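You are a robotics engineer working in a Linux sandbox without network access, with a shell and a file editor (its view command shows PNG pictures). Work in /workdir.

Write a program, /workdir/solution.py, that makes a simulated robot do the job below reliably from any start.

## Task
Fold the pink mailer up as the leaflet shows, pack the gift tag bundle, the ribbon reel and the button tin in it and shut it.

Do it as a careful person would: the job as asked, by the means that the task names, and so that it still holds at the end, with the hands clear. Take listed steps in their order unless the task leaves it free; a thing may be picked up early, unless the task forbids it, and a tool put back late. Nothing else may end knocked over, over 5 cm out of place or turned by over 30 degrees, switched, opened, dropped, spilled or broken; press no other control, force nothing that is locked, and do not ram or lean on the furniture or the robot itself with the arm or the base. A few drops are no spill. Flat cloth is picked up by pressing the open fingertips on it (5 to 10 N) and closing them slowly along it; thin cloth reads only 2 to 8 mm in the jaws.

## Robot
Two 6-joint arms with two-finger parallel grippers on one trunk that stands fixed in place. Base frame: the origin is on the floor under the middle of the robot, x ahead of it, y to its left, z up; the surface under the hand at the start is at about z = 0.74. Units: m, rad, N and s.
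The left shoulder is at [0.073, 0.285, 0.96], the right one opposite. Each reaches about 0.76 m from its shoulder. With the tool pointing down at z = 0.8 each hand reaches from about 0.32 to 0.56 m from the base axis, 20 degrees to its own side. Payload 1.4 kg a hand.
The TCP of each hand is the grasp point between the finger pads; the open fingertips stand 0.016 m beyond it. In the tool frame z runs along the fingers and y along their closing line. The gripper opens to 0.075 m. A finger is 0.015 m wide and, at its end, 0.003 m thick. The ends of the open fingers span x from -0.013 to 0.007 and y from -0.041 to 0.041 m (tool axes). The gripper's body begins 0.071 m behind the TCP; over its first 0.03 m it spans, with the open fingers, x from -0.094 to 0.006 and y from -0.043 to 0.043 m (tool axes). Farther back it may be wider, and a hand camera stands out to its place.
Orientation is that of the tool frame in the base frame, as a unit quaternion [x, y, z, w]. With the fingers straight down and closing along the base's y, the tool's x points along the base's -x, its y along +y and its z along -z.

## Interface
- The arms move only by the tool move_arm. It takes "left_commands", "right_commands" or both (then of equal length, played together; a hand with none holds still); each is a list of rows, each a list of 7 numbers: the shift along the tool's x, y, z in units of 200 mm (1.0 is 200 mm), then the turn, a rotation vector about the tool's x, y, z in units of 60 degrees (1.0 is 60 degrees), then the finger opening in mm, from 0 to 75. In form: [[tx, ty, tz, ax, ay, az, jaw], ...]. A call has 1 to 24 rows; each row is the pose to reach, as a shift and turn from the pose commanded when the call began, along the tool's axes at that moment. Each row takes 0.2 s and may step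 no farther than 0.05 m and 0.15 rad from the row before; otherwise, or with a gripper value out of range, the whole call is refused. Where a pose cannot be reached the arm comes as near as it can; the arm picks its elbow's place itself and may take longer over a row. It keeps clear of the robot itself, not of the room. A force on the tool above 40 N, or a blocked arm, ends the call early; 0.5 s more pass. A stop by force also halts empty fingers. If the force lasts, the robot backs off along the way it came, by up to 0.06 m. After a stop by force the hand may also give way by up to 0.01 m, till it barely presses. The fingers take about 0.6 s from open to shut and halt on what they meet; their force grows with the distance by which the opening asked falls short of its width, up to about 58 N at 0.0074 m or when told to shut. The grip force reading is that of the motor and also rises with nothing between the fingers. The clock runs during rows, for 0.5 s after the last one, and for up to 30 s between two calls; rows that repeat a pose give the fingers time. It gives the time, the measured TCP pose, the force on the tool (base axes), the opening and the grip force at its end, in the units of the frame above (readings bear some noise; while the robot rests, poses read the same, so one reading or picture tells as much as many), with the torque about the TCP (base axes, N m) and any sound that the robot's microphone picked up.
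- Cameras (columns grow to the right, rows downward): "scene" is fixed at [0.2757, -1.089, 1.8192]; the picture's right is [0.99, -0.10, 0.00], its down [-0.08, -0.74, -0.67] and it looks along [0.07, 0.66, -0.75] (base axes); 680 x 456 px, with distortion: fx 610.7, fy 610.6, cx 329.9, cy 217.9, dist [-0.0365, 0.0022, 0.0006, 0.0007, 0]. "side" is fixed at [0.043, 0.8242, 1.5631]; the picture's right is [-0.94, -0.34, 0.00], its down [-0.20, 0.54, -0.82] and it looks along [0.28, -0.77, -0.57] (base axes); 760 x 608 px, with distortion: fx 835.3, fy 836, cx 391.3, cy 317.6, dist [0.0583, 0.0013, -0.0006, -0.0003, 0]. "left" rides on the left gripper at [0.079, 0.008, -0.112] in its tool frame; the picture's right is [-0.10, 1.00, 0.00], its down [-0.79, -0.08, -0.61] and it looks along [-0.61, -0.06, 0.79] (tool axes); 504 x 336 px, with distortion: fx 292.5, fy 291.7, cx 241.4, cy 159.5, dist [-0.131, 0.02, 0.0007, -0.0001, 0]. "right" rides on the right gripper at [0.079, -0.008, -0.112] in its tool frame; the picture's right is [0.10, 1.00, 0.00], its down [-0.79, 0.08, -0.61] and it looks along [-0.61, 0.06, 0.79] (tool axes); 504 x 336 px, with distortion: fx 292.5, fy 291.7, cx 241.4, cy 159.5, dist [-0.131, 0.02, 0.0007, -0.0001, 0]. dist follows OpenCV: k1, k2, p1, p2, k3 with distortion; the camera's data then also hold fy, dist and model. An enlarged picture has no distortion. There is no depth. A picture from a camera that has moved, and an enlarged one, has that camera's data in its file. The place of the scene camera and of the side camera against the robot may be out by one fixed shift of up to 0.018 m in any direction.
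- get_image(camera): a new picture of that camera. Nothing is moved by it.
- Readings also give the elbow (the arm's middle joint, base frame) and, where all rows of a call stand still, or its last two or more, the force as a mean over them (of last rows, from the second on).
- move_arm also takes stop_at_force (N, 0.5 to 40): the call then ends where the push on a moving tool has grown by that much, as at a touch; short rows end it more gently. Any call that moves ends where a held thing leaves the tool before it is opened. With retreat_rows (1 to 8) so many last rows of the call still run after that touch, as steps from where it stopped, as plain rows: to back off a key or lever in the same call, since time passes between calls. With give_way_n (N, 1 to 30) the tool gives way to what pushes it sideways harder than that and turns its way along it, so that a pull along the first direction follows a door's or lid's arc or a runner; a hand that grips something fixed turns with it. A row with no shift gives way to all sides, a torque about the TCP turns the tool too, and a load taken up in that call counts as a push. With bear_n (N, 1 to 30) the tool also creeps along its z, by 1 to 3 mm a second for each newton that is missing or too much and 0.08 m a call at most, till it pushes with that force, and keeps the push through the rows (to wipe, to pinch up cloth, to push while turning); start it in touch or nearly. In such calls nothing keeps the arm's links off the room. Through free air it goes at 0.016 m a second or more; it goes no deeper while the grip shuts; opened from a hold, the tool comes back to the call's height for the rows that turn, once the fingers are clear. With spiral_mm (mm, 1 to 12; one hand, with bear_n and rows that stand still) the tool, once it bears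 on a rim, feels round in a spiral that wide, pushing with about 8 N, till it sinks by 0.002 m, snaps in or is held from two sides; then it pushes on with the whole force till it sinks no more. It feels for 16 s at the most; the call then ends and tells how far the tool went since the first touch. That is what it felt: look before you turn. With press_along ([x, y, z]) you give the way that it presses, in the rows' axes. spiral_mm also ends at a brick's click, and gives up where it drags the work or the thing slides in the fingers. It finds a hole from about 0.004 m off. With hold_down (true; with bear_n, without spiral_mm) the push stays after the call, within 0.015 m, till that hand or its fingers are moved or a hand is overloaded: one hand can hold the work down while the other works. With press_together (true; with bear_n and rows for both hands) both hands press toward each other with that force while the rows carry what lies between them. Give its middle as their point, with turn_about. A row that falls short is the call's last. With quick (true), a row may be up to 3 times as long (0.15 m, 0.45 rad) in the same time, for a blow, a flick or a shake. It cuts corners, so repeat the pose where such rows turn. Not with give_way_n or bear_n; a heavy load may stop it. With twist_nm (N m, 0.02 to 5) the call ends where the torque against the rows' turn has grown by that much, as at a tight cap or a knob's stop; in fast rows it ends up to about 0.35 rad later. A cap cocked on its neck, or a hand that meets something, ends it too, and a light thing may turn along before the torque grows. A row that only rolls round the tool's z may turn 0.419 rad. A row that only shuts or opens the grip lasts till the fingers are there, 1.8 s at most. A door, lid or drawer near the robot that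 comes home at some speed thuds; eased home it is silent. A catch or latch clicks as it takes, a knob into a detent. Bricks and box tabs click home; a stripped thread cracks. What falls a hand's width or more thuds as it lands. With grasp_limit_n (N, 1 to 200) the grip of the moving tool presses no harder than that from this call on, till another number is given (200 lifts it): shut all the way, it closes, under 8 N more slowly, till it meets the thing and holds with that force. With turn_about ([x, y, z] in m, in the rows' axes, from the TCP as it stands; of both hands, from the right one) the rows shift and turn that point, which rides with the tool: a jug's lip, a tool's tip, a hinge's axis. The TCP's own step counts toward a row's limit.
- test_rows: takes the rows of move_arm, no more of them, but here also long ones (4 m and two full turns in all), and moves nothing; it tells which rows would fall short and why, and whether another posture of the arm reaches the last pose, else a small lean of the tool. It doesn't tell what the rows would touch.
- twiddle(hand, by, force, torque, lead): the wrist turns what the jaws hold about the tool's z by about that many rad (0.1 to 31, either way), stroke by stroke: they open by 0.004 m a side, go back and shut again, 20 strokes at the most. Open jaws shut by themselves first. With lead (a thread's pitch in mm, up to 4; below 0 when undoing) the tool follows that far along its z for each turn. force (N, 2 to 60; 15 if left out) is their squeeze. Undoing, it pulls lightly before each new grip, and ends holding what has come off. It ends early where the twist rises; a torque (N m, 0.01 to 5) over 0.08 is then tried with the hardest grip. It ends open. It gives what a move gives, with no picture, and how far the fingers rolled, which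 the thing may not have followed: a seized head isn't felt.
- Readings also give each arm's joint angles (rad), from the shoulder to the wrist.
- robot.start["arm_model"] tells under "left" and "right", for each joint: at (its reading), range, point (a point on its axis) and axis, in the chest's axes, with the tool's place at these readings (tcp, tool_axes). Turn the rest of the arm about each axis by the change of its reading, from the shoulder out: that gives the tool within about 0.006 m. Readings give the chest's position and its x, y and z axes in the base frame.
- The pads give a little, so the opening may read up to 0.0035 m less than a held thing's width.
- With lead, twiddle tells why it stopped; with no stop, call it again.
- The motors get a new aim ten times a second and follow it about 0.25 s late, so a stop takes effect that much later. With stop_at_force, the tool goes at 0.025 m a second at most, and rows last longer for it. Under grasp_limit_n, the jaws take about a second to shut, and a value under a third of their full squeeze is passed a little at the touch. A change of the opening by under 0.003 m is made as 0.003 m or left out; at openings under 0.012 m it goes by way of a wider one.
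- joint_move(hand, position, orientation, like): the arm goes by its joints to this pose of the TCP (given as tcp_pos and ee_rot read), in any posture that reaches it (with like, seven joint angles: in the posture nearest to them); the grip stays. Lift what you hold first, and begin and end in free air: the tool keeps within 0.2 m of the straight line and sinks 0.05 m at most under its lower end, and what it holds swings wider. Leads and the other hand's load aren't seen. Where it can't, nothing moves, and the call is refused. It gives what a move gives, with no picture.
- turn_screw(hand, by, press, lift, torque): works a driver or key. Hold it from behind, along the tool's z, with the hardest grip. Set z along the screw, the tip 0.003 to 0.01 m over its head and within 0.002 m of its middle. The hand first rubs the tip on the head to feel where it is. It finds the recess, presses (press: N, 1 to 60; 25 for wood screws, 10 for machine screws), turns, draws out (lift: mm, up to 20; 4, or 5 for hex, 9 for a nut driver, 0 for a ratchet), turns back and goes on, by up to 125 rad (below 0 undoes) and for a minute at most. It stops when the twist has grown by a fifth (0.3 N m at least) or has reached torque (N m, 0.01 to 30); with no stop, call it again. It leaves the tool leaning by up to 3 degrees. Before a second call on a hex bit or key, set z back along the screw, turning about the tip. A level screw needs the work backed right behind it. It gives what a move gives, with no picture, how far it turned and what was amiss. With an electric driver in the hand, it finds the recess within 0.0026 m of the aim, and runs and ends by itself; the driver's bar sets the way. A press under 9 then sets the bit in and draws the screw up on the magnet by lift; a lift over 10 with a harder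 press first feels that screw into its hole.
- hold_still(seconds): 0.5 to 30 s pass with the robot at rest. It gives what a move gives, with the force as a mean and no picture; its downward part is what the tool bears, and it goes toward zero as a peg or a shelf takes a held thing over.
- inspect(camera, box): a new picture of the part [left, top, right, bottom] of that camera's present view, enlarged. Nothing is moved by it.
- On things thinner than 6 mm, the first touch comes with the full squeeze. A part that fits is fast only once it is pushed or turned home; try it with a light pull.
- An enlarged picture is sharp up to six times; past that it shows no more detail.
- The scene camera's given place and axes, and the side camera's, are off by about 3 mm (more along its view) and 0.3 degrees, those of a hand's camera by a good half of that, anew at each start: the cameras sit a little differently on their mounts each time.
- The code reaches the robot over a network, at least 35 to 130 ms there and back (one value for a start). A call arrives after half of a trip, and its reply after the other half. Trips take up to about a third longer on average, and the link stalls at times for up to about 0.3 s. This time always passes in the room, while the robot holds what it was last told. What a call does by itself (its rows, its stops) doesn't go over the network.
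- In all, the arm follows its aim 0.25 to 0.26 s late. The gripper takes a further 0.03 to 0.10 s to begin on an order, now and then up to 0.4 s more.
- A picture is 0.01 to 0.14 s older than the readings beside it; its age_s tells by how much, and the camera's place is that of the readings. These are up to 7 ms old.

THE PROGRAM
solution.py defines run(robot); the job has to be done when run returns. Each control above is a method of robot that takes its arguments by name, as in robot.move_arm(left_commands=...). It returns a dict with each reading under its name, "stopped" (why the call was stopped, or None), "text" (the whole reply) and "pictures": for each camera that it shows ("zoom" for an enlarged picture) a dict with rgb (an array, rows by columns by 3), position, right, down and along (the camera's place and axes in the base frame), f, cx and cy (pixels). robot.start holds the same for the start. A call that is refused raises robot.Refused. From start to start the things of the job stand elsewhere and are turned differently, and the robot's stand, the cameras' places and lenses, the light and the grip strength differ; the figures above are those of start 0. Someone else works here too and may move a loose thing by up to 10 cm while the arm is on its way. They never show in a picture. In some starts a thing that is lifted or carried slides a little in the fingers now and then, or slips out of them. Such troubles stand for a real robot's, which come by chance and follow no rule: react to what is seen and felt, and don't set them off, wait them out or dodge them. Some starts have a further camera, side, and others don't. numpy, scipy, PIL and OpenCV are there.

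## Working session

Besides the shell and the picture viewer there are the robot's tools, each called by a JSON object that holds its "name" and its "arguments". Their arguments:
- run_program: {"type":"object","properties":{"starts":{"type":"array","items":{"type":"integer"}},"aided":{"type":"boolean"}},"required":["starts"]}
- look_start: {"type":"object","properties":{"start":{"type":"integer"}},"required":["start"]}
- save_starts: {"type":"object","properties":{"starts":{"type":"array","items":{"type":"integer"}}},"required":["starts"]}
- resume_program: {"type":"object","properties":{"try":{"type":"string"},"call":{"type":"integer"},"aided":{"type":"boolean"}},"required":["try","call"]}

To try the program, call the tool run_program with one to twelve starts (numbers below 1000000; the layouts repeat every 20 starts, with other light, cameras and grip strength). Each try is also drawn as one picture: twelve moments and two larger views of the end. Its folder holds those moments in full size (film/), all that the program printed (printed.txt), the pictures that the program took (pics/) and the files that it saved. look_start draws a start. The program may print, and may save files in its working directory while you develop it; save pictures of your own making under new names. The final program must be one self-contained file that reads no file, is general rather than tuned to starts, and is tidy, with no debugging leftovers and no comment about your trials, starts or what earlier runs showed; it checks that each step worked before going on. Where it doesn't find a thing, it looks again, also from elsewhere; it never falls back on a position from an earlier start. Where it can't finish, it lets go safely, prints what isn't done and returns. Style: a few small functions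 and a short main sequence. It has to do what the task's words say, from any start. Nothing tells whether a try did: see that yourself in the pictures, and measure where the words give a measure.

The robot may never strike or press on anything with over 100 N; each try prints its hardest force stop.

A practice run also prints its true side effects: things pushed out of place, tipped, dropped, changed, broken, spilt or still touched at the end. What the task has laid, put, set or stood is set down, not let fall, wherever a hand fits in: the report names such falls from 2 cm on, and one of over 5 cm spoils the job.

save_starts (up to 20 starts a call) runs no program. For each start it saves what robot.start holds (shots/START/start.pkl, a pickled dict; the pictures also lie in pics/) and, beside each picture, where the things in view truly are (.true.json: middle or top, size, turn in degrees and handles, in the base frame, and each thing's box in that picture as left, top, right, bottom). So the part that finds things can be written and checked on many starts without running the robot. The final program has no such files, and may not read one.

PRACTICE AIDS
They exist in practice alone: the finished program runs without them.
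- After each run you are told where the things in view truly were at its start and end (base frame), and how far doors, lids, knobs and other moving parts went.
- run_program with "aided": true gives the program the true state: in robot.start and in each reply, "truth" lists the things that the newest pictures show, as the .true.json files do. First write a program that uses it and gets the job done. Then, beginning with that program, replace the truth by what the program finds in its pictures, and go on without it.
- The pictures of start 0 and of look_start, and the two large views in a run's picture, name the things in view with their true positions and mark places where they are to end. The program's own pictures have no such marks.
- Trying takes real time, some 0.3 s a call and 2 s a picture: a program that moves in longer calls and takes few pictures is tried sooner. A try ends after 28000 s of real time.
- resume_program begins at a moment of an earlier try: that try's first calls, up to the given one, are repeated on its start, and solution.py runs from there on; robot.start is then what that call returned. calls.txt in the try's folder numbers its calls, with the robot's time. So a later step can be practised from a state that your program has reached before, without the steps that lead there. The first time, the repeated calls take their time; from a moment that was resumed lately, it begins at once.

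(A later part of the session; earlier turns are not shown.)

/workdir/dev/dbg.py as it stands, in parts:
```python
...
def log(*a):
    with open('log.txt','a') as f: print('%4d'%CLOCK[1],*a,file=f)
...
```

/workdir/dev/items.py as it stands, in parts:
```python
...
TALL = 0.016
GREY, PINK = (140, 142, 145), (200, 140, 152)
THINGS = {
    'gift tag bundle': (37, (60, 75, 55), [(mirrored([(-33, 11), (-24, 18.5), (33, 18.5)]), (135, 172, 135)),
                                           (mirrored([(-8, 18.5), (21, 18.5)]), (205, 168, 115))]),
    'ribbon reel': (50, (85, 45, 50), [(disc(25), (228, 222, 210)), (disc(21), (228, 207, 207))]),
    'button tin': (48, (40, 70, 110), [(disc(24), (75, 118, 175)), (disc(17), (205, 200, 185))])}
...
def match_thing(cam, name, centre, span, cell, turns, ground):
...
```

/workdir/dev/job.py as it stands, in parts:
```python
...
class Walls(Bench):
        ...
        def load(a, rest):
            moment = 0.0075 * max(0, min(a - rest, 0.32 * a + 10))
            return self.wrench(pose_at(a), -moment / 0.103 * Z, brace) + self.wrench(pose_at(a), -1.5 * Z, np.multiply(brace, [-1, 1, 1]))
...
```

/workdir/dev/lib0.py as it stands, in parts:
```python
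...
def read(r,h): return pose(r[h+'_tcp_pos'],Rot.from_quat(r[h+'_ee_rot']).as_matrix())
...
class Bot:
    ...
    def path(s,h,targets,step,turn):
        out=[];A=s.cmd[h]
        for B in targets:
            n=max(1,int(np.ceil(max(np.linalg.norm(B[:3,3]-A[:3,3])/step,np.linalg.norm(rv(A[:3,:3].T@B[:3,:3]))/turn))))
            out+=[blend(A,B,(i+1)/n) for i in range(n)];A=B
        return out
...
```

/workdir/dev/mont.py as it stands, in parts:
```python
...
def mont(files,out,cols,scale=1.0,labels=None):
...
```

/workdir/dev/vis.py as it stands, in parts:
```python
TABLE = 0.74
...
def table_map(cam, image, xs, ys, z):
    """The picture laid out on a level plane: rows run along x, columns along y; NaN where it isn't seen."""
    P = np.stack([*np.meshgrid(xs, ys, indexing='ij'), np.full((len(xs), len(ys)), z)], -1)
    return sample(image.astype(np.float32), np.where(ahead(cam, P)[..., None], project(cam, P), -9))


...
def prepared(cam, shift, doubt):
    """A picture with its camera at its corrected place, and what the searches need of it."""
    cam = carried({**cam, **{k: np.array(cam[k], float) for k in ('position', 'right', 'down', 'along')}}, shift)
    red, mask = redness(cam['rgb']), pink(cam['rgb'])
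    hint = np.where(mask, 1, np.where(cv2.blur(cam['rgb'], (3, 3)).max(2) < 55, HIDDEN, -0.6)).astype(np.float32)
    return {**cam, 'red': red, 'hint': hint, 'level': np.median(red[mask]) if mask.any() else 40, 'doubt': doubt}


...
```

```bash
cd /workdir/runs; for s in 7 9 18; do echo == $s; cut -c1-170 069_start$s/log.txt | head -32; done; echo == 1; grep -A30 "pack the" 069_start1/log.txt | cut -c1-170| head -24;  echo == 15; grep -A30 "pack the" 069_start15/log.txt | cut -c1-170
```

```text
== 7
  14 survey 1 [0.8 0.4 0.4] [([0.0, 0.0, 0.0, 0.0, 0.0, 0.0], [0.0, 0.0, 0.0]), ([-0.0, -0.4, -0.1, 1.4, -2.4, -0.7], [0.0, -0.0, 2.0])]
  17 align (432.3 -222.5 -7.8) true (439.0 -230.0 -9.0) {'scene': [6.0, 10.0, -5.0], 'side': [16.0, 5.0, -5.0]}
  26 thing find/find_thing tag (637.0 24.0 -174.0) (649.0 13.0 -175) z8
  26 thing find/find_thing reel (334.0 -415.0 0.0) (337.0 -422.0 146) z8
  26 thing find/find_thing tin (465.0 -511.0 0.0) (465.0 -520.0 70) z8
  28 thing sight/find_thing tag False (649.0 13.0 -175) z8
  33 thing find/find_thing tag (637.0 24.0 -174.0) (649.0 13.0 -175) z8
  33 thing find/find_thing reel (334.0 -415.0 0.0) (337.0 -422.0 146) z8
  33 thing find/find_thing tin (465.0 -511.0 0.0) (465.0 -520.0 70) z8
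  35 thing sight/find_thing tag False (649.0 13.0 -175) z8
  40 thing find/find_thing tag (637.0 24.0 -174.0) (649.0 13.0 -175) z8
  40 thing find/find_thing reel (334.0 -415.0 0.0) (337.0 -422.0 146) z8
  40 thing find/find_thing tin (465.0 -511.0 0.0) (465.0 -520.0 70) z8
  42 thing sight/find_thing tag False (649.0 13.0 -175) z8
  47 thing find/find_thing tag (637.0 24.0 -174.0) (649.0 13.0 -175) z8
  47 thing find/find_thing reel (334.0 -415.0 0.0) (337.0 -422.0 146) z8
  47 thing find/find_thing tin (465.0 -511.0 0.0) (465.0 -520.0 70) z8
  49 thing sight/find_thing tag False (649.0 13.0 -175) z8
  54 thing find/find_thing tag (637.0 24.0 -174.0) (649.0 13.0 -175) z8
  54 thing find/find_thing reel (334.0 -415.0 0.0) (337.0 -422.0 146) z8
  54 thing find/find_thing tin (465.0 -511.0 0.0) (465.0 -520.0 70) z8
  56 thing sight/find_thing tag False (649.0 13.0 -175) z8
  61 thing find/find_thing tag (637.0 24.0 -174.0) (649.0 13.0 -175) z8
  61 thing find/find_thing reel (334.0 -415.0 0.0) (337.0 -422.0 146) z8
  61 thing find/find_thing tin (465.0 -511.0 0.0) (465.0 -520.0 70) z8
  63 thing sight/find_thing tag False (649.0 13.0 -175) z8
  68 thing find/find_thing tag (637.0 24.0 -174.0) (649.0 13.0 -175) z8
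  68 thing find/find_thing reel (334.0 -415.0 0.0) (337.0 -422.0 146) z8
  68 thing find/find_thing tin (465.0 -511.0 0.0) (465.0 -520.0 70) z8
  70 thing sight/find_thing tag False (649.0 13.0 -175) z8
  72 FAILED there is no room to fold @ lay_out/make_room t=88 real=146 iL=0 wL=0 beL=0 tL=0 feR=-0 oL=-0 front=0 oR=-0 tR=-0 iR=-0 base=0
== 9
  14 survey 1 [0.6 0.5 0.6 0.3 0.6 0.5] [([-0.2, -0.3, 0.1, 2.3, -0.1, 1.6], [6.0, 2.0, -0.0]), ([-0.1, -0.1, 0.3, 0.1, -0.3, -0.8], [-6.0, -2.0, 5.0])]
  17 align (482.5 73.7 -44.3) true (492.0 74.0 -44.0) {'scene': [-14.0, 3.0, -9.0], 'side': [-8.0, 0.0, -7.0]}
  26 thing find/find_thing tag (571.0 421.0 -75.0) (577.0 423.0 -75) z8
  26 thing find/find_thing reel (410.0 -248.0 0.0) (420.0 -248.0 -19) z8
  26 thing find/find_thing tin (496.0 -265.0 0.0) (509.0 -257.0 -154) z8
  28 thing sight/find_thing tin (500.0 -259.0 0.0) (509.0 -257.0 -154) z8
  38 thing find/find_thing tag (571.0 421.0 -75.0) (577.0 423.0 -75) z8
  38 thing find/find_thing reel (410.0 -248.0 0.0) (420.0 -248.0 -19) z8
  38 thing find/find_thing tin (489.0 -324.0 0.0) (502.0 -320.0 -154) z8
  40 thing sight/find_thing reel False (420.0 -248.0 -19) z8
  45 thing find/find_thing tag (571.0 421.0 -75.0) (577.0 423.0 -75) z8
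  45 thing find/find_thing reel (410.0 -248.0 0.0) (420.0 -248.0 -19) z8
  45 thing find/find_thing tin (490.0 -328.0 0.0) (502.0 -320.0 -154) z8
  47 thing sight/find_thing reel False (420.0 -248.0 -19) z8
  52 thing find/find_thing tag (571.0 421.0 -75.0) (577.0 423.0 -75) z8
  52 thing find/find_thing reel (410.0 -248.0 0.0) (420.0 -248.0 -19) z8
  52 thing find/find_thing tin (490.0 -328.0 0.0) (502.0 -320.0 -154) z8
  54 thing sight/find_thing reel False (420.0 -248.0 -19) z8
  59 thing find/find_thing tag (571.0 421.0 -75.0) (577.0 423.0 -75) z8
  59 thing find/find_thing reel (410.0 -248.0 0.0) (420.0 -248.0 -19) z8
  59 thing find/find_thing tin (490.0 -327.0 0.0) (502.0 -320.0 -154) z8
  61 thing sight/find_thing reel False (420.0 -248.0 -19) z8
  66 thing find/find_thing tag (571.0 421.0 -75.0) (577.0 423.0 -75) z8
  66 thing find/find_thing reel (410.0 -248.0 0.0) (420.0 -248.0 -19) z8
  66 thing find/find_thing tin (490.0 -328.0 0.0) (502.0 -320.0 -154) z8
  68 thing sight/find_thing reel False (420.0 -248.0 -19) z8
  73 thing find/find_thing tag (571.0 421.0 -75.0) (577.0 423.0 -75) z8
  73 thing find/find_thing reel (410.0 -248.0 0.0) (420.0 -248.0 -19) z8
  73 thing find/find_thing tin (490.0 -327.0 0.0) (502.0 -320.0 -154) z8
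  75 thing sight/find_thing reel False (420.0 -248.0 -19) z8
  77 FAILED there is no room to fold @ lay_out/make_room t=74 real=134 wR=0 beR=0 iR=0 tR=-0 oR=-0 lid=-0 flap=-0 back=-0 feR=-0 front=0 feL=-0 base=0
== 18
  14 survey 1 [0.5 0.5 0.4 0.3 0.6 0.7] [([-0.6, -0.2, 0.0, -1.5, 0.0, -1.9], [2.0, -2.0, -0.0]), ([-0.5, -0.4, 0.0, -2.7, -1.8, -2.5], [-2.0, 2.0, 5.0])]
  17 align (281.0 36.1 16.8) true (274.0 33.0 16.0) {'scene': [1.0, -5.0, -3.0], 'side': [20.0, -5.0, -11.0]}
  26 thing find/find_thing tag (355.0 299.0 141.0) (354.0 294.0 140) z8
  26 thing find/find_thing reel (251.0 -231.0 0.0) (241.0 -234.0 152) z8
  26 thing find/find_thing tin (268.0 -348.0 0.0) (258.0 -353.0 28) z8
  28 thing sight/find_thing tag (357.0 295.0 141.0) (354.0 294.0 140) z8
  38 thing find/find_thing tag (354.0 312.0 141.0) (353.0 308.0 139) z8
  38 thing find/find_thing reel (251.0 -231.0 0.0) (241.0 -234.0 152) z8
  38 thing find/find_thing tin (268.0 -348.0 0.0) (258.0 -353.0 28) z8
  40 thing sight/find_thing reel False (241.0 -234.0 152) z8
  45 thing find/find_thing tag (356.0 312.0 141.0) (353.0 308.0 139) z8
  45 thing find/find_thing reel (251.0 -231.0 0.0) (241.0 -234.0 152) z8
  45 thing find/find_thing tin (268.0 -348.0 0.0) (258.0 -353.0 28) z8
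  47 thing sight/find_thing reel False (241.0 -234.0 152) z8
  52 thing find/find_thing tag (355.0 311.0 141.0) (353.0 308.0 139) z8
  52 thing find/find_thing reel (251.0 -231.0 0.0) (241.0 -234.0 152) z8
  52 thing find/find_thing tin (268.0 -348.0 0.0) (258.0 -353.0 28) z8
  54 thing sight/find_thing reel False (241.0 -234.0 152) z8
  59 thing find/find_thing tag (356.0 312.0 141.0) (353.0 308.0 139) z8
  59 thing find/find_thing reel (251.0 -231.0 0.0) (241.0 -234.0 152) z8
  59 thing find/find_thing tin (268.0 -348.0 0.0) (258.0 -353.0 28) z8
  61 thing sight/find_thing reel False (241.0 -234.0 152) z8
  66 thing find/find_thing tag (356.0 312.0 141.0) (353.0 308.0 139) z8
  66 thing find/find_thing reel (251.0 -231.0 0.0) (241.0 -234.0 152) z8
  66 thing find/find_thing tin (268.0 -348.0 0.0) (258.0 -353.0 28) z8
  68 thing sight/find_thing reel False (241.0 -234.0 152) z8
  73 thing find/find_thing tag (356.0 312.0 141.0) (353.0 308.0 139) z8
  73 thing find/find_thing reel (251.0 -231.0 0.0) (241.0 -234.0 152) z8
  73 thing find/find_thing tin (268.0 -348.0 0.0) (258.0 -353.0 28) z8
  75 thing sight/find_thing reel False (241.0 -234.0 152) z8
  77 FAILED there is no room to fold @ lay_out/make_room t=63 real=123 iR=0 feR=-0 tR=-0 oR=-0 beR=0 iL=-0 front=0 tL=-0 beL=0 oL=-0 wL=0 base=0
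== 1
 335 CK ck5_335 pack the things t=489
 342 look pack/look (422.0 0.2 -0.3) err(-0.5 -0.3 -0.1) tL=90/81 iL=90/98
 346 thing packed/find_thing tag False (420.0 319.0 -166) z8
 351 thing find/find_thing tag (405.0 327.0 -165.0) (420.0 319.0 -166) z8
 351 thing find/find_thing reel (445.0 -337.0 0.0) (456.0 -340.0 -132) z8
 351 thing find/find_thing tin (581.0 -313.0 0.0) (591.0 -317.0 127) z8
 353 thing sight/find_thing tag (406.0 325.0 -165.0) (420.0 319.0 -166) z8
 365 look stow/look (422.0 0.7 -0.3) err(-0.6 0.2 -0.1) tL=90/81 iL=90/98
 369 thing packed/find_thing tag False (420.0 319.0 -166) z8
 374 thing find/find_thing tag (404.0 327.0 -165.0) (420.0 319.0 -166) z8
 374 thing find/find_thing reel (445.0 -337.0 0.0) (456.0 -340.0 -132) z8
 374 thing find/find_thing tin (581.0 -313.0 0.0) (591.0 -317.0 127) z8
 376 thing sight/find_thing tag (407.0 325.0 -165.0) (420.0 319.0 -166) z8
 388 look stow/look (422.0 0.7 -0.3) err(-0.6 0.2 -0.1) tL=90/81 iL=90/98
 392 thing packed/find_thing tag False (420.0 319.0 -166) z8
 397 thing find/find_thing tag (405.0 327.0 -165.0) (420.0 319.0 -166) z8
 397 thing find/find_thing reel (445.0 -337.0 0.0) (456.0 -340.0 -132) z8
 397 thing find/find_thing tin (581.0 -313.0 0.0) (591.0 -317.0 127) z8
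 399 thing sight/find_thing tag (408.0 324.0 -165.0) (420.0 319.0 -166) z8
 411 look stow/look (422.0 0.7 -0.3) err(-0.6 0.2 -0.1) tL=90/81 iL=90/98
 415 thing packed/find_thing tag False (420.0 319.0 -166) z8
 420 thing find/find_thing tag (405.0 327.0 -165.0) (420.0 319.0 -166) z8
 420 thing find/find_thing reel (445.0 -337.0 0.0) (456.0 -340.0 -132) z8
 420 thing find/find_thing tin (581.0 -313.0 0.0) (591.0 -317.0 127) z8
== 15
 410 CK ck5_410 pack the things t=585
 417 look pack/look (420.9 -1.7 -0.7) err(-0.1 -1.6 -0.8) tR=90/84
 421 thing packed/find_thing tag False (433.0 305.0 99) z8
 426 thing find/find_thing tag (425.0 304.0 99.0) (433.0 305.0 99) z8
 426 thing find/find_thing reel (367.0 -313.0 0.0) (377.0 -312.0 96) z8
 426 thing find/find_thing tin (470.0 -333.0 0.0) (481.0 -324.0 140) z8
 428 thing sight/find_thing tag (423.0 311.0 99.0) (433.0 305.0 99) z8
 444 look stow/look (421.0 0.5 -0.7) err(-0.1 -0.4 -0.8) tR=90/84
 448 thing packed/find_thing tag False (431.0 -4.0 177) z11
 453 thing find/find_thing tag False (431.0 -4.0 177) z11
 453 thing find/find_thing reel (367.0 -313.0 0.0) (377.0 -312.0 96) z8
 453 thing find/find_thing tin (470.0 -334.0 0.0) (481.0 -324.0 140) z8
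 458 thing find/find_thing tag False (431.0 -4.0 177) z11
 463 thing find/find_thing tag False (431.0 -4.0 177) z11
 468 thing find/find_thing tag False (431.0 -4.0 177) z11
 473 thing find/find_thing tag False (431.0 -4.0 177) z11
 476 FAILED the gift tag bundle is not in sight @ pack/stow/find t=650 real=1184 wR=4 wL=-5 tL=85 tR=84 feR=89 oL=90 oR=90 iL=94 iR=95 beL=89 flap=0 base=0
```

```bash
cd /workdir/runs; ls 069_start7/pics | sed -n '20,40p' | tr '\n' ' '; echo; ls 069_start9/pics | sed -n '20,40p' | tr '\n' ' '; echo; ls 069_start18/pics | sed -n '20,40p' | tr '\n' ' '; echo; ls 069_start15/pics | tail -42 | tr '\n' ' '; cat ../dev/mont.py; sed -n 25,30p 069_start7/calls.txt | cut -c1-200
```

```text
008_right.png 011_left.json 011_left.png 012_right.json 012_right.png 014_left.json 014_left.png 015_right.json 015_right.png 018_zoom.json 018_zoom.png 019_zoom.json 019_zoom.png 020_scene.json 020_scene.png 021_side.json 021_side.png 022_left.json 022_left.png 023_right.json 023_right.png 
008_right.png 011_left.json 011_left.png 012_right.json 012_right.png 014_left.json 014_left.png 015_right.json 015_right.png 018_zoom.json 018_zoom.png 019_zoom.json 019_zoom.png 020_scene.json 020_scene.png 021_side.json 021_side.png 022_left.json 022_left.png 023_right.json 023_right.png 
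008_right.png 011_left.json 011_left.png 012_right.json 012_right.png 014_left.json 014_left.png 015_right.json 015_right.png 018_zoom.json 018_zoom.png 019_zoom.json 019_zoom.png 020_scene.json 020_scene.png 021_side.json 021_side.png 022_left.json 022_left.png 023_right.json 023_right.png 
493_side.json 493_side.png 494_left.json 494_left.png 495_right.json 495_right.png 497_scene.json 497_scene.png 498_side.json 498_side.png 499_left.json 499_left.png 500_right.json 500_right.png 502_scene.json 502_scene.png 503_side.json 503_side.png 504_left.json 504_left.png 505_right.json 505_right.png 507_scene.json 507_scene.png 508_side.json 508_side.png 509_left.json 509_left.png 510_right.json 510_right.png 512_scene.json 512_scene.png 513_side.json 513_side.png 514_left.json 514_left.png 515_right.json 515_right.png 517_scene.json 517_scene.png 518_side.json 518_side.png import sys,cv2,numpy as np
def mont(files,out,cols,scale=1.0,labels=None):
    ims=[cv2.imread(f) if isinstance(f,str) else f for f in files]
    h=max(i.shape[0] for i in ims);w=max(i.shape[1] for i in ims)
    rows=(len(ims)+cols-1)//cols
    M=np.zeros((rows*h,cols*w,3),np.uint8)
    for k,i in enumerate(ims):
        i=i.copy()
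        if labels: cv2.putText(i,str(labels[k]),(5,20),0,0.7,(0,255,255),2)
        M[k//cols*h:k//cols*h+i.shape[0],k%cols*w:k%cols*w+i.shape[1]]=i
    M=cv2.resize(M,None,fx=scale,fy=scale,interpolation=cv2.INTER_AREA)
    cv2.imwrite(out,M)
if __name__=='__main__':
    mont(sys.argv[4:],sys.argv[1],int(sys.argv[2]),float(sys.argv[3]),[f.split('/')[-1][:-4] for f in sys.argv[4:]])
25 21.3 s get_image
26 21.4 s get_image
27 27.3 s move_arm
28 27.4 s get_image
29 31.1 s move_arm
30 31.2 s get_image
```

```bash
cd /workdir/runs; p(){ ls $1/pics/*.png | grep -E "/0?$2" ; }; ls 069_start7/pics/*.png | sed -n '18,26p' | xargs -n1 basename | tr '\n' ' '; echo; ls 069_start9/pics/*.png | sed -n '18,30p' | xargs -n1 basename| tr '\n' ' '; echo;  ls 069_start15/pics/*.png | tail -42 | head -24| xargs -n1 basename| tr '\n' ' '; echo; ls 069_start1/pics/*.png | tail -22 | xargs -n1 basename| tr '\n' ' '
```

```text
021_side.png 022_left.png 023_right.png 025_scene.png 026_side.png 027_left.png 028_right.png 031_left.png 033_scene.png 
021_side.png 022_left.png 023_right.png 025_scene.png 026_side.png 027_left.png 028_right.png 030_right.png 039_scene.png 040_side.png 041_left.png 042_right.png 044_right.png 
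456_zoom.png 457_left.png 458_right.png 459_zoom.png 460_zoom.png 461_left.png 462_right.png 464_scene.png 465_side.png 466_left.png 467_right.png 469_left.png 482_zoom.png 483_zoom.png 484_left.png 485_right.png 486_zoom.png 487_zoom.png 488_left.png 489_right.png 492_scene.png 493_side.png 494_left.png 495_right.png 
495_zoom.png 496_left.png 497_right.png 498_zoom.png 499_zoom.png 500_left.png 501_right.png 503_scene.png 504_side.png 505_left.png 506_right.png 508_left.png 517_zoom.png 518_zoom.png 519_left.png 520_right.png 521_zoom.png 522_zoom.png 523_left.png 524_right.png 525_scene.png 526_side.png 
```

```bash
cd /workdir/runs; python3 ../dev/mont.py /tmp/m.png 3 0.8 069_start7/pics/031_left.png 069_start9/pics/044_right.png 069_start18/pics/044_right.png 069_start1/pics/508_left.png 069_start15/pics/469_left.png 069_start15/pics/486_zoom.png 069_start15/pics/487_zoom.png 069_start15/pics/488_left.png 069_start15/pics/489_right.png
```

```text
(no output)
```

View /tmp/m.png

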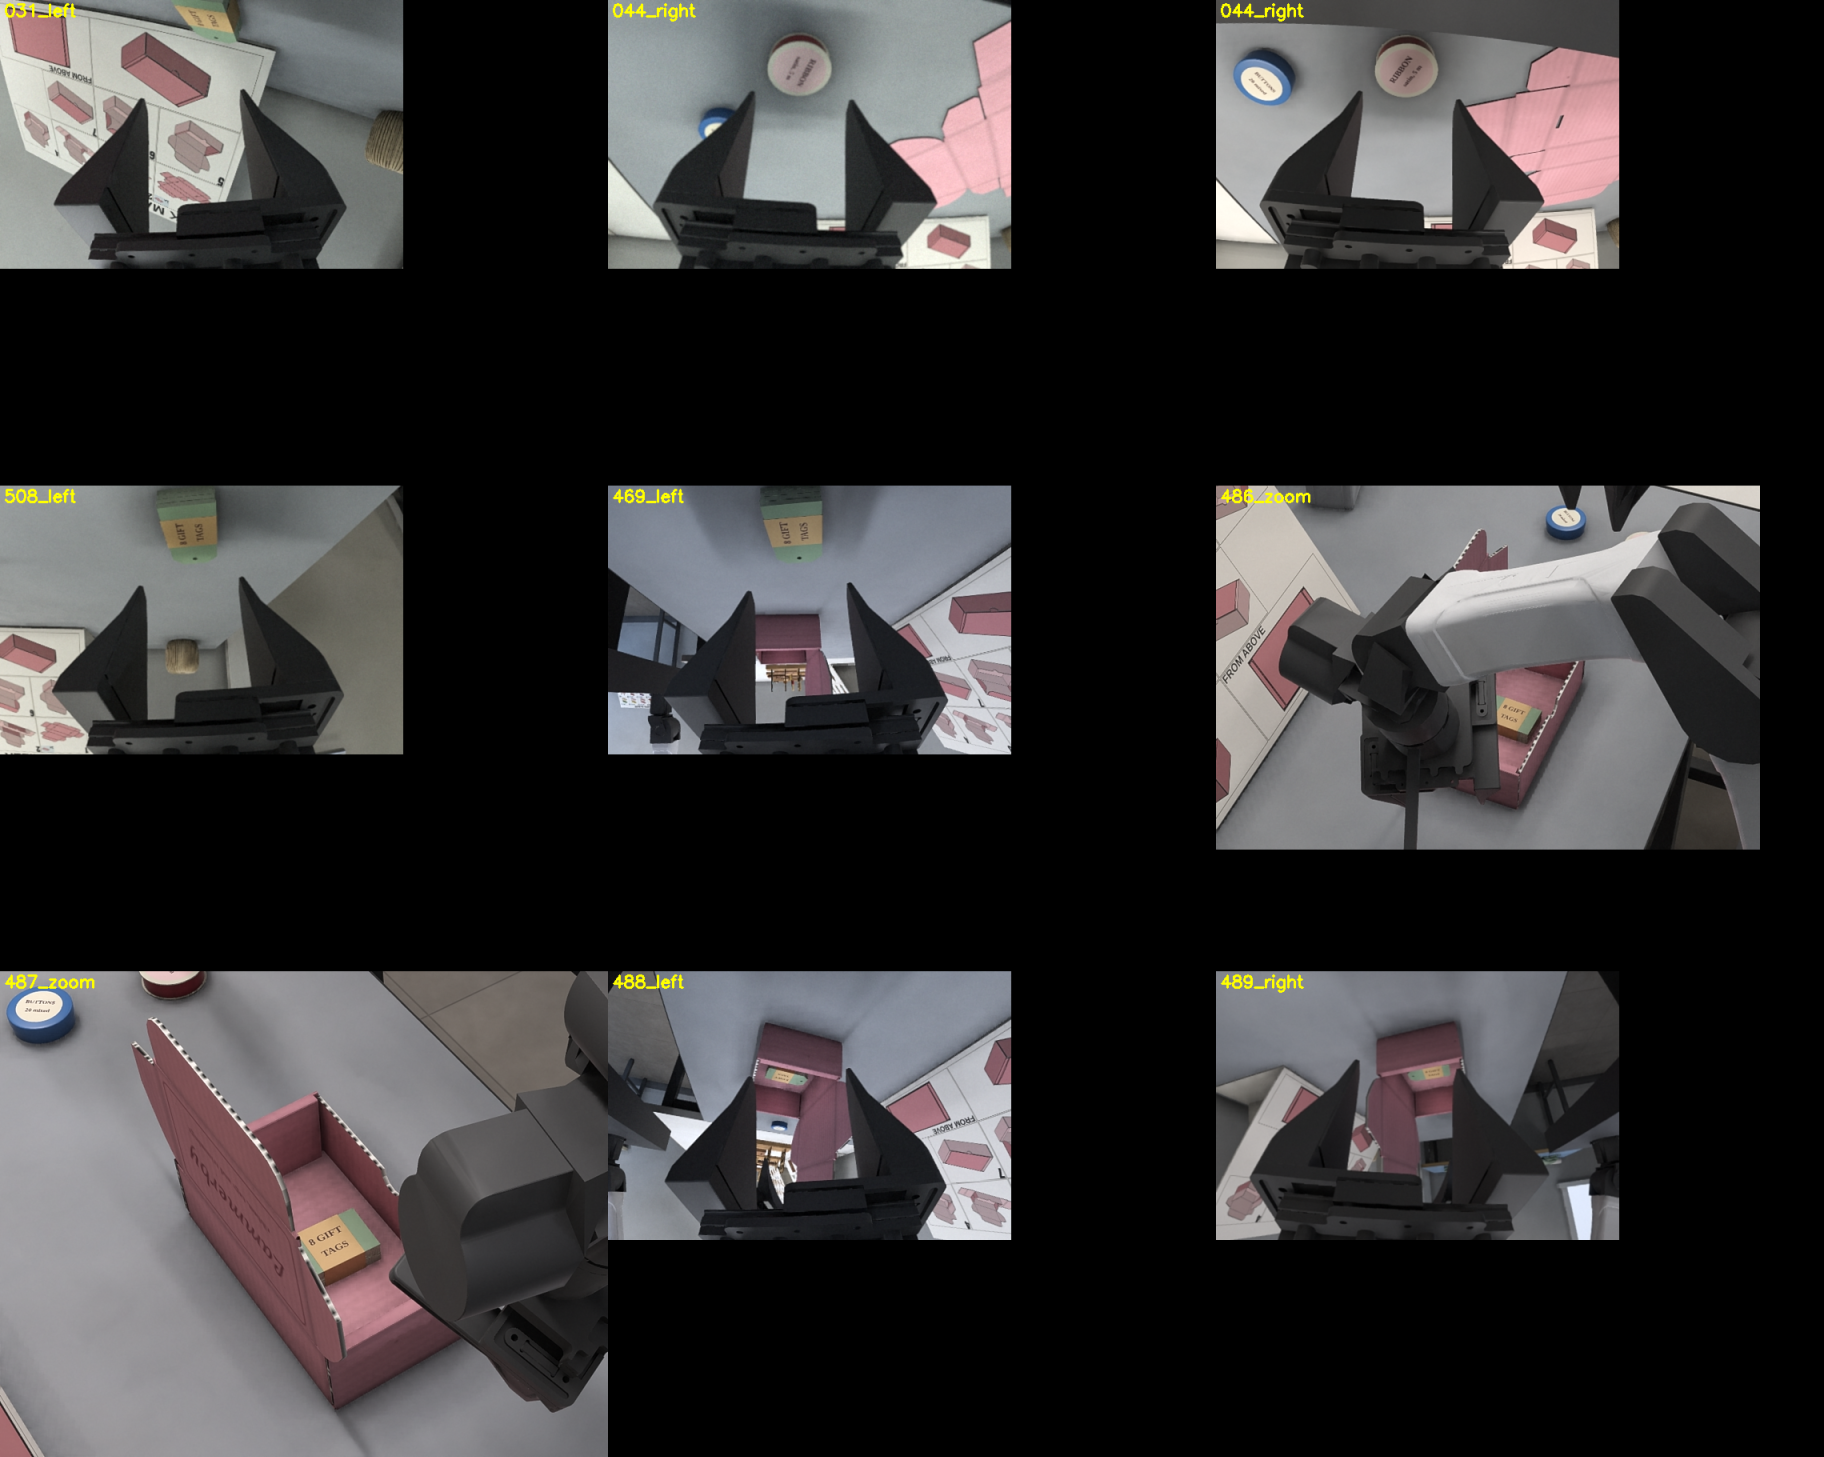

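```bash
cd /workdir/runs; echo == 13; sed -n '/start the folds/,$p' 069_start13/log.txt | cut -c1-150; echo == 6; sed -n '/start the folds/,$p' 069_start6/log.txt | cut -c1-190;  echo == 15; sed -n '/start the folds/,/pack the/p' 069_start15/log.txt | cut -c1-150
```

```text
== 13
 103 CK ck1_103 start the folds t=109
 108 look flip/look (381.0 3.3 -6.8) err(0.1 -0.7 0.0)
 122 look flip/look (380.0 0.2 -6.1) err(-0.1 0.2 -0.3) iL=15/13
 127 look flip/look (380.1 1.1 -6.1) err(-0.1 1.1 -0.3)
 142 look flip/look (380.1 -2.1 -6.2) err(0.1 -0.0 -0.3) iR=8/8
 147 look flip/look (380.1 -1.1 -6.2) err(-0.0 0.9 -0.4)
 160 look flip/look (379.6 -0.1 -6.1) err(-0.4 -0.1 -0.2) iR=21/21
 165 look flip/look (379.7 0.7 -6.1) err(-0.4 0.7 -0.3)
 180 look flip/look (375.2 -0.4 -6.4) moved(-4.3 -1.6 -0.3) err(0.2 -0.3 -0.5) front=8/?
 185 look flip/look (375.2 0.7 -6.4) err(0.1 0.7 -0.5)
 200 look flip/look (377.4 -1.4 -6.4) err(-0.6 -0.4 0.4) front=15/?
 200 CK ck2_200 fold the front and back walls t=242
 214 look raise_base/look (377.4 -2.1 -6.3) err(-0.2 -1.2 -0.4) base=36/37 front=19/19 back=35/?
 217    pinched fold_walls/fold_front R tip [-35.3 -36.3  90.3] err [1.  5.7 3.7] F [-5.  -2.7  0.2] w2.2
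 228 look fold_front/look (402.2 -20.8 18.1) err(-0.1 -0.8 -0.0) front=89/88 back=21/25 feL=-29/-29 feR=-29/-29
 228 CK ck2_228 fold_back t=307
 231    pinched fold_walls/fold_back L tip [ 76.7 110.1  17.1] err [ 1.5 -0.3 -2.3] F [11.4 -0.8 -4.4] w2.2
 246 look fold_back/look (404.9 -20.1 22.4) moved(3.7 -1.4 4.1) err(-0.2 -0.1 0.3) front=89/? back=89/? beL=-9/-9 beR=-21/?
 246 CK ck3_246 fold the ears t=352
 250 look hold/look (405.0 -20.1 22.4) err(-0.2 -0.1 0.3) front=89/? back=89/?
 253    pinched fold/hold R tip [-49.7 -41.8  28. ] err [2.1 0.2 1.8] F [-5.2  0.5  1.6] w2.4
 261 look hold/look (421.6 1.0 -0.1) err(-0.5 -0.1 -0.2) back=87/87
 283 look fold/look (420.6 2.3 0.6) err(-0.5 0.2 0.5) back=79/79 feL=101/96 beL=92/?
 290 look hold/look (420.5 1.8 0.6) err(-0.5 -0.3 0.5) front=88/? back=79/?
 293    pinched fold/hold L tip [-49.7  39.9  28.9] err [ 2.2 -2.1  2.7] F [-1.  -0.2  2.8] w2.6
 301 look hold/look (420.2 -1.9 -0.3) err(0.2 0.0 -0.5) back=79/79
 321 look fold/look (420.4 -1.1 -0.4) err(0.3 0.8 0.4) back=79/79 feR=92/96 beR=88/?
 321 CK ck4_321 fold the side walls t=474
 321 CK ck4_321 fold_side t=474
 329 look right_back/look (420.5 -2.1 -0.5) err(0.5 -0.2 0.4) back=89/90
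 363 look seat_tab/look (420.2 -3.1 -0.9) err(0.2 -0.1 -0.1) back=85/86 oR=49/? tR=42/34 iR=63/70
 363 CK ck4_363 fold_side t=544
 372 STOP lock_tab/roll stopped in row 6 (right hand): the held thing left the tool; the commanded pose is now the
 397 look seat_tab/look (418.2 -4.9 -1.0) err(0.1 -0.0 -0.2) back=84/84 oR=49/? tR=39/34 iR=66/70
 397 CK ck4_397 fold_side t=596
 427 look seat_tab/look (420.1 -5.8 -1.3) err(1.0 0.2 -0.5) back=87/87 oR=49/? tR=43/32 iR=68/78
 429 FAILED the right side wall does not lock @ fold_sides t=644 real=1324 feL=96 front=89 beL=86 oL=0 back=87 tL=1 tR=32 lid=-0 wL=-8 iR=78 wR=-1 bas
== 6
  74 CK ck1_74 start the folds t=86
  79 look flip/look (333.3 -12.3 1.6) err(-0.6 -0.6 0.1)
  94 look flip/look (333.3 -14.5 2.1) err(-0.5 0.2 0.6) iL=16/14
  99 look flip/look (333.7 -13.9 2.1) err(-0.1 0.8 0.6)
 114 look flip/look (333.5 -10.6 1.5) err(-1.3 0.2 0.0) iR=15/15
 120 look flip/look (333.7 -9.6 1.5) err(-1.1 1.2 0.0)
 127 STOP flip/flip stopped in row 1 (right hand): the force on the tool passed its limit at 40 N (the reading
 127 HEARD flip/flip stops so far 1, the hardest at 40 N
 129 FAILED a move was cut short @ start_folds/start_fold/flip/flip/play t=152 real=243 front=0 feL=0 oL=1 tL=1 iL=14 beL=0 back=0 feR=0 oR=0 tR=-0 beR=0 base=0
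== 15
 121 CK ck1_121 start the folds t=136
 126 look flip/look (353.3 19.9 0.1) err(0.3 -0.9 0.0)
 141 look flip/look (352.5 18.2 0.6) err(-0.5 0.5 -0.5) iL=16/14
 146 look flip/look (352.3 18.9 0.6) err(-0.7 1.2 -0.5)
 161 look flip/look (352.9 20.6 0.3) err(-0.1 -0.1 -0.8) iR=15/14
 167 look flip/look (352.2 21.3 0.4) err(-0.8 0.6 -0.7)
 182 look flip/look (340.7 22.2 1.5) moved(-11.5 0.9 1.1) err(-0.3 0.5 -0.6) front=9/9
 188 look flip/look (340.4 22.9 1.5) err(-0.5 1.2 -0.7)
 203 look flip/look (345.8 21.5 1.2) moved(5.4 -1.5 -0.3) err(-0.2 -0.2 0.0) front=15/17
 203 CK ck2_203 fold the front and back walls t=247
 217 look raise_base/look (347.8 19.8 2.2) err(-0.4 0.4 0.1) base=36/36 front=20/20 back=36/?
 220    pinched fold_walls/fold_front R tip [-32.5 -35.7  93.1] err [4.1 6.3 6.7] F [-5.4 -2.2  0.7] w2.5
 231 look fold_front/look (405.0 -21.9 17.6) moved(-0.8 -4.3 -0.1) err(-1.3 -0.4 -0.5) front=89/88 back=18/23 feL=-31/-30 feR=-30/-30
 231 CK ck2_231 fold_back t=310
 234    pinched fold_walls/fold_back L tip [ 80.1 109.4  18.6] err [ 4.2 -1.   0.2] F [10.5 -0.1 -5.3] w2.2
 249 look fold_back/look (402.4 -31.3 20.2) moved(-4.5 -7.6 2.7) err(-0.7 0.1 -0.9) front=90/? back=89/? beL=-10/-10 beR=-23/?
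 249 CK ck3_249 fold the ears t=355
 253 look hold/look (402.4 -31.5 20.2) err(-0.7 -0.1 -0.9) front=90/? back=89/?
 256    pinched fold/hold R tip [-50.9 -42.1  27.2] err [ 0.5 -0.1  1. ] F [-4.6  0.3  1.3] w2.5
 264 look hold/look (422.8 0.3 -0.3) err(-0.2 0.4 -0.4) back=88/88
 291 look fold/look (421.8 1.6 0.4) err(-0.2 0.7 -0.8) back=82/82 feL=99/95 beL=93/?
 298 look hold/look (422.1 0.8 0.4) err(0.1 -0.1 -0.8) front=89/? back=82/?
 301    pinched fold/hold L tip [-53.   42.1  26.7] err [-1.3  0.1  0.5] F [-4.9  3.   1.7] w2.5
 309 look hold/look (418.1 0.9 -0.1) err(0.1 0.0 -0.2) back=82/82
 327 look fold/look (418.2 1.0 -0.2) err(0.2 0.1 -0.3) back=79/79 feR=88/93 beR=89/?
 327 CK ck4_327 fold the side walls t=473
 327 CK ck4_327 fold_side t=473
 335 look right_back/look (418.5 0.3 -0.3) err(0.5 -0.5 -0.4) back=90/90
 340 STOP lock_tab/roll stopped in row 5 (right hand): the held thing left the tool; the commanded pose is now the
 344 HEARD fold_side/lock_tab heard click
 367 look seat_tab/look (421.5 2.0 0.8) err(-0.5 0.1 -0.3) back=88/89 oR=85/? tR=87/? iR=89/95
 374 look hold/look (421.6 1.8 0.9) err(-0.4 -0.1 -0.2) front=89/? back=88/? tR=90/84
 377    pinched fold/hold R tip [-47.8 -39.9  28.3] err [3.8 2.1 2.1] F [ 0.1  0.6 -0.2] w2.5
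 385 look hold/look (424.5 1.1 0.3) err(-0.5 0.2 -0.8) back=88/89 tR=90/84
 385 CK ck4_385 fold_side t=544
 390 STOP lock_tab/roll stopped in row 5 (left hand): the held thing left the tool; the commanded pose is now the 
 391 STOP lock_tab/roll stopped in row 1 (left hand): the held thing left the tool; the commanded pose is now the 
 395 HEARD fold_side/lock_tab heard click
 410 look seat_tab/look (423.0 0.0 -0.3) err(0.0 0.1 -0.4) back=89/89 oL=88/? tL=87/? iL=89/94 tR=90/84
 410 CK ck5_410 pack the things t=585
```

```bash
cd /workdir/runs; sed -n 118,129p 069_start6/calls.txt; sed -n 329,364p 069_start13/calls.txt | tr '\n' ';'; ls 069_start13/film 069_start6/film; cd ../dev; python3 - <<'E'
import glob,cv2,sys
sys.path.insert(0,'.')
from mont import mont
import pickle
for f in ['/workdir/runs/069_start13/look0329.pkl','/workdir/runs/069_start13/look0363.pkl']:
    d=pickle.load(open(f,'rb'));print(d['at'])
ims=[]
for f in ['/workdir/runs/069_start13/look0329.pkl','/workdir/runs/069_start13/look0363.pkl']:
    d=pickle.load(open(f,'rb'))
    for c in d['cams']:
        i=cv2.imdecode(c['jpg'],1)[...,::-1];s=min(500/i.shape[1],380/i.shape[0]);ims.append(cv2.resize(i,None,fx=s,fy=s,interpolation=cv2.INTER_AREA))
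mont(ims,'/tmp/m.png',4,0.9)
E
```

```text
118 144.1 s inspect
119 144.2 s get_image
120 144.3 s get_image
121 145.7 s move_arm
122 146.7 s move_arm
123 147.7 s move_arm
124 148.7 s move_arm
125 149.9 s move_arm
126 151.0 s move_arm
127 152.4 s move_arm
128 152.5 s get_image
129 152.6 s get_image
329 489.0 s get_image;330 492.7 s move_arm;331 494.2 s move_arm;332 500.3 s move_arm;333 503.9 s move_arm;334 505.6 s move_arm;335 506.9 s move_arm;336 508.5 s move_arm;337 510.6 s move_arm;338 511.6 s move_arm;339 512.8 s move_arm;340 514.6 s move_arm;341 515.9 s move_arm;342 517.6 s move_arm;343 519.4 s move_arm;344 520.5 s move_arm;345 521.5 s move_arm;346 523.4 s move_arm;347 524.7 s move_arm;348 526.6 s move_arm;349 528.4 s move_arm;350 529.5 s move_arm;351 530.6 s move_arm;352 532.3 s move_arm;353 535.6 s move_arm;354 536.6 s move_arm;355 537.7 s move_arm;356 539.0 s move_arm;357 540.6 s move_arm;358 542.3 s move_arm;359 543.8 s move_arm;360 543.9 s inspect;361 544.1 s inspect;362 544.3 s get_image;363 544.5 s get_image;364 547.8 s move_arm;069_start13/film:
00_0s.png
01_18s.png
02_45s.png
03_66s.png
04_104s.png
05_141s.png
06_203s.png
07_258s.png
08_385s.png
09_480s.png
10_624s.png
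11_646s.png

069_start6/film:
00_0s.png
01_9s.png
02_20s.png
03_32s.png
04_46s.png
05_58s.png
06_80s.png
07_91s.png
08_109s.png
09_123s.png
10_150s.png
11_153s.png
{'front earL': 96.2, 'front': 90.0, 'back earL': 86.6, 'outerL': 0.5, 'back': 89.6, 'topL': 1.1, 'lid': 1.2, 'wingL': -7.8, 'innerR': 16.9, 'wingR': 1.4, 'front earR': 95.9, 'base': 0}
{'front earL': 96.1, 'front': 89.6, 'back earL': 86.5, 'outerL': 0.6, 'back': 85.9, 'topL': 1.0, 'topR': 34.0, 'lid': -0.3, 'innerR': 69.5, 'wingL': -7.9, 'wingR': -1.3, 'base': 0}
```

View /tmp/m.png

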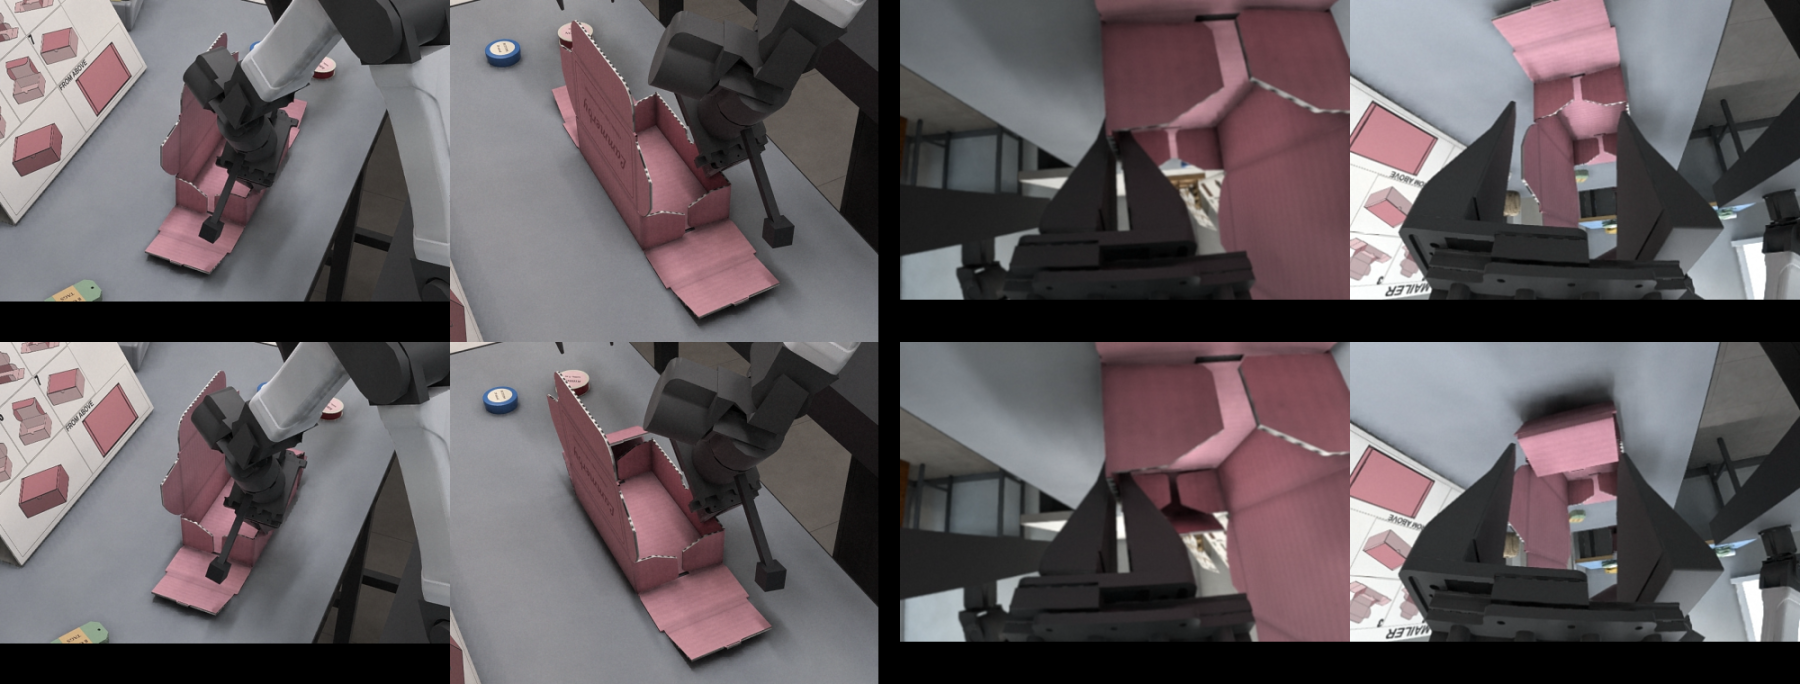

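```bash
cd /workdir/dev; cat off.py; cat > /tmp/t1.py <<'E'
exec(open('/workdir/dev/off.py').read())
import json
def cam(f):
    c=json.load(open('/workdir/runs/'+f+'.json'));c['rgb']=cv2.imread('/workdir/runs/'+f+'.png')[...,::-1].copy()
    return prepared(c,np.eye(4),None)
print(json.load(open('/workdir/runs/069_start9/pics/044_right.json')).keys())
cases=[('069_start9/pics/044_right','ribbon reel',(.42,-.248)),('069_start18/pics/044_right','ribbon reel',(.241,-.234)),('069_start9/pics/030_right','button tin',(.509,-.257)),('069_start7/pics/031_left','gift tag bundle',(.649,.013)),('069_start1/pics/508_left','gift tag bundle',(.42,.319))]
def run():
  for f,n,p in cases:
    c=cam(f);o=[]
    for name in THINGS:
        _, x, y, turn = match_thing(c, name, np.r_[p,TABLE], (.035,.035), 0.003, range(0, 360, 15), GREY)
        o.append(match_thing(c, name, np.array([x, y, TABLE]), (0.008, 0.008), 0.001, range(turn - 12, turn + 13, 3), GREY))
    print(f,n,p,[np.round(x,3).tolist() for x in o])
run()
def contrasts(rgb):
    r, g, b = np.moveaxis(np.log(rgb.astype(np.float32) + 25), -1, 0)
    return np.dstack([(r + g + b) / 6, 2 * (r - g), r + g - 2 * b])
run()
E
python3 /tmp/t1.py
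```

```text
import pickle,sys,glob,time
for f in('core','box','vis','items','cal','job','main','geo'): exec(compile(open('/workdir/dev/%s.py'%f).read(),f+'.py','exec'))
np.set_printoptions(suppress=True, linewidth=170, precision=2)
def bp(B): return '(%.1f %.1f %.1f)'%(B[0,3]*1e3,B[1,3]*1e3,heading(B))
class FakeRobot:
    start=pickle.load(open('/workdir/shots/1/start.pkl','rb'));Refused=KeyError
    def hold_still(seconds): pass
rig=Rig(FakeRobot);L,R=rig.arms
def load(f):
    class U(pickle.Unpickler):
        def persistent_load(s,k): return FakeRobot if k=='robot' else globals()[k]
    return U(open(glob.glob('/workdir/runs/'+f+'*.pkl')[0],'rb')).load()[0]
def slab(a,q,jaw):
    S,lab=spheres(a,q,jaw);h=(np.hypot(np.maximum(S[:,0]-.15,0),np.maximum(np.abs(S[:,2]-.895)-.025,0))-S[:,3])*1000
    return round(h.min()),lab[h.argmin()],(S[h.argmin()]*1000).round()
dict_keys(['position', 'right', 'down', 'along', 'f', 'cx', 'cy', 'fy', 'dist', 'model', 'age_s'])
069_start9/pics/044_right ribbon reel (0.42, -0.248) [[0.396, 0.414, -0.254, 99.0], [0.667, 0.423, -0.246, 0.0], [0.13, 0.4, -0.253, 0.0]]
069_start18/pics/044_right ribbon reel (0.241, -0.234) [[0.417, 0.232, -0.234, 288.0], [0.613, 0.241, -0.24, 0.0], [0.147, 0.212, -0.2, 0.0]]
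069_start9/pics/030_right button tin (0.509, -0.257) [[0.194, 0.514, -0.261, 111.0], [0.166, 0.466, -0.3, 0.0], [0.819, 0.512, -0.255, 0.0]]
069_start7/pics/031_left gift tag bundle (0.649, 0.013) [[0.299, 0.675, 0.047, 27.0], [0.43, 0.616, 0.015, 0.0], [0.2, 0.658, -0.03, 0.0]]
069_start1/pics/508_left gift tag bundle (0.42, 0.319) [[0.843, 0.422, 0.317, 195.0], [0.468, 0.454, 0.322, 0.0], [0.101, 0.416, 0.317, 0.0]]
069_start9/pics/044_right ribbon reel (0.42, -0.248) [[0.452, 0.414, -0.254, 105.0], [0.655, 0.423, -0.246, 0.0], [0.144, 0.4, -0.252, 0.0]]
069_start18/pics/044_right ribbon reel (0.241, -0.234) [[0.49, 0.23, -0.235, 285.0], [0.63, 0.242, -0.24, 0.0], [0.152, 0.212, -0.2, 0.0]]
069_start9/pics/030_right button tin (0.509, -0.257) [[0.15, 0.514, -0.261, 102.0], [0.164, 0.466, -0.3, 0.0], [0.865, 0.512, -0.255, 0.0]]
069_start7/pics/031_left gift tag bundle (0.649, 0.013) [[0.251, 0.673, 0.044, 222.0], [0.446, 0.609, 0.016, 0.0], [0.19, 0.658, -0.03, 0.0]]
069_start1/pics/508_left gift tag bundle (0.42, 0.319) [[0.928, 0.422, 0.317, 195.0], [0.501, 0.453, 0.321, 0.0], [0.11, 0.457, 0.276, 0.0]]
```

```bash
cd /workdir/dev; ls ../shots/1 ../shots/1/pics; cat > /tmp/t1.py <<'E'
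exec(open('/workdir/dev/off.py').read())
import json
def cam(f):
    c=json.load(open('/workdir/'+f+'.json'));c['rgb']=cv2.imread('/workdir/'+f+'.png')[...,::-1].copy()
    return prepared(c,np.eye(4),None)
cases=[('runs/069_start9/pics/044_right','ribbon reel',(.42,-.248)),('runs/069_start18/pics/044_right','ribbon reel',(.241,-.234)),('runs/069_start9/pics/030_right','button tin',(.509,-.257)),('runs/069_start1/pics/508_left','gift tag bundle',(.42,.319))]
ims=[]
for f,n,p in cases:
    c=cam(f);xs,ys=(a+np.arange(-.06,.06,.0005) for a in p)
    v=np.nan_to_num(table_map(c,c['rgb'],xs,ys,TABLE+TALL));ims.append(v[...,::-1].astype(np.uint8))
    print(n,[v[120+i,120+j].round().tolist() for i,j in((0,0),(20,20),(0,30),(80,0),(-80,0),(0,80),(0,-80))])
cv2.imwrite('/tmp/m.png',np.hstack(ims))
E
python3 /tmp/t1.py
```

```text
../shots/1:
pics
start.pkl

../shots/1/pics:
000_left.json
000_left.png
000_left.true.json
000_right.json
000_right.png
000_right.true.json
000_scene.json
000_scene.png
000_scene.true.json
000_side.json
000_side.png
000_side.true.json
ribbon reel [[155.0, 139.0, 139.0], [162.0, 144.0, 142.0], [160.0, 145.0, 145.0], [105.0, 114.0, 118.0], [81.0, 89.0, 93.0], [130.0, 139.0, 138.0], [102.0, 110.0, 110.0]]
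ribbon reel [[127.0, 105.0, 101.0], [157.0, 142.0, 131.0], [155.0, 147.0, 131.0], [118.0, 119.0, 118.0], [74.0, 73.0, 72.0], [126.0, 126.0, 126.0], [103.0, 103.0, 102.0]]
button tin [[127.0, 132.0, 117.0], [165.0, 163.0, 146.0], [163.0, 164.0, 146.0], [96.0, 104.0, 106.0], [99.0, 108.0, 109.0], [136.0, 144.0, 145.0], [92.0, 101.0, 104.0]]
gift tag bundle [[128.0, 105.0, 72.0], [92.0, 106.0, 81.0], [124.0, 103.0, 69.0], [132.0, 137.0, 134.0], [79.0, 87.0, 74.0], [116.0, 120.0, 121.0], [123.0, 126.0, 125.0]]
```

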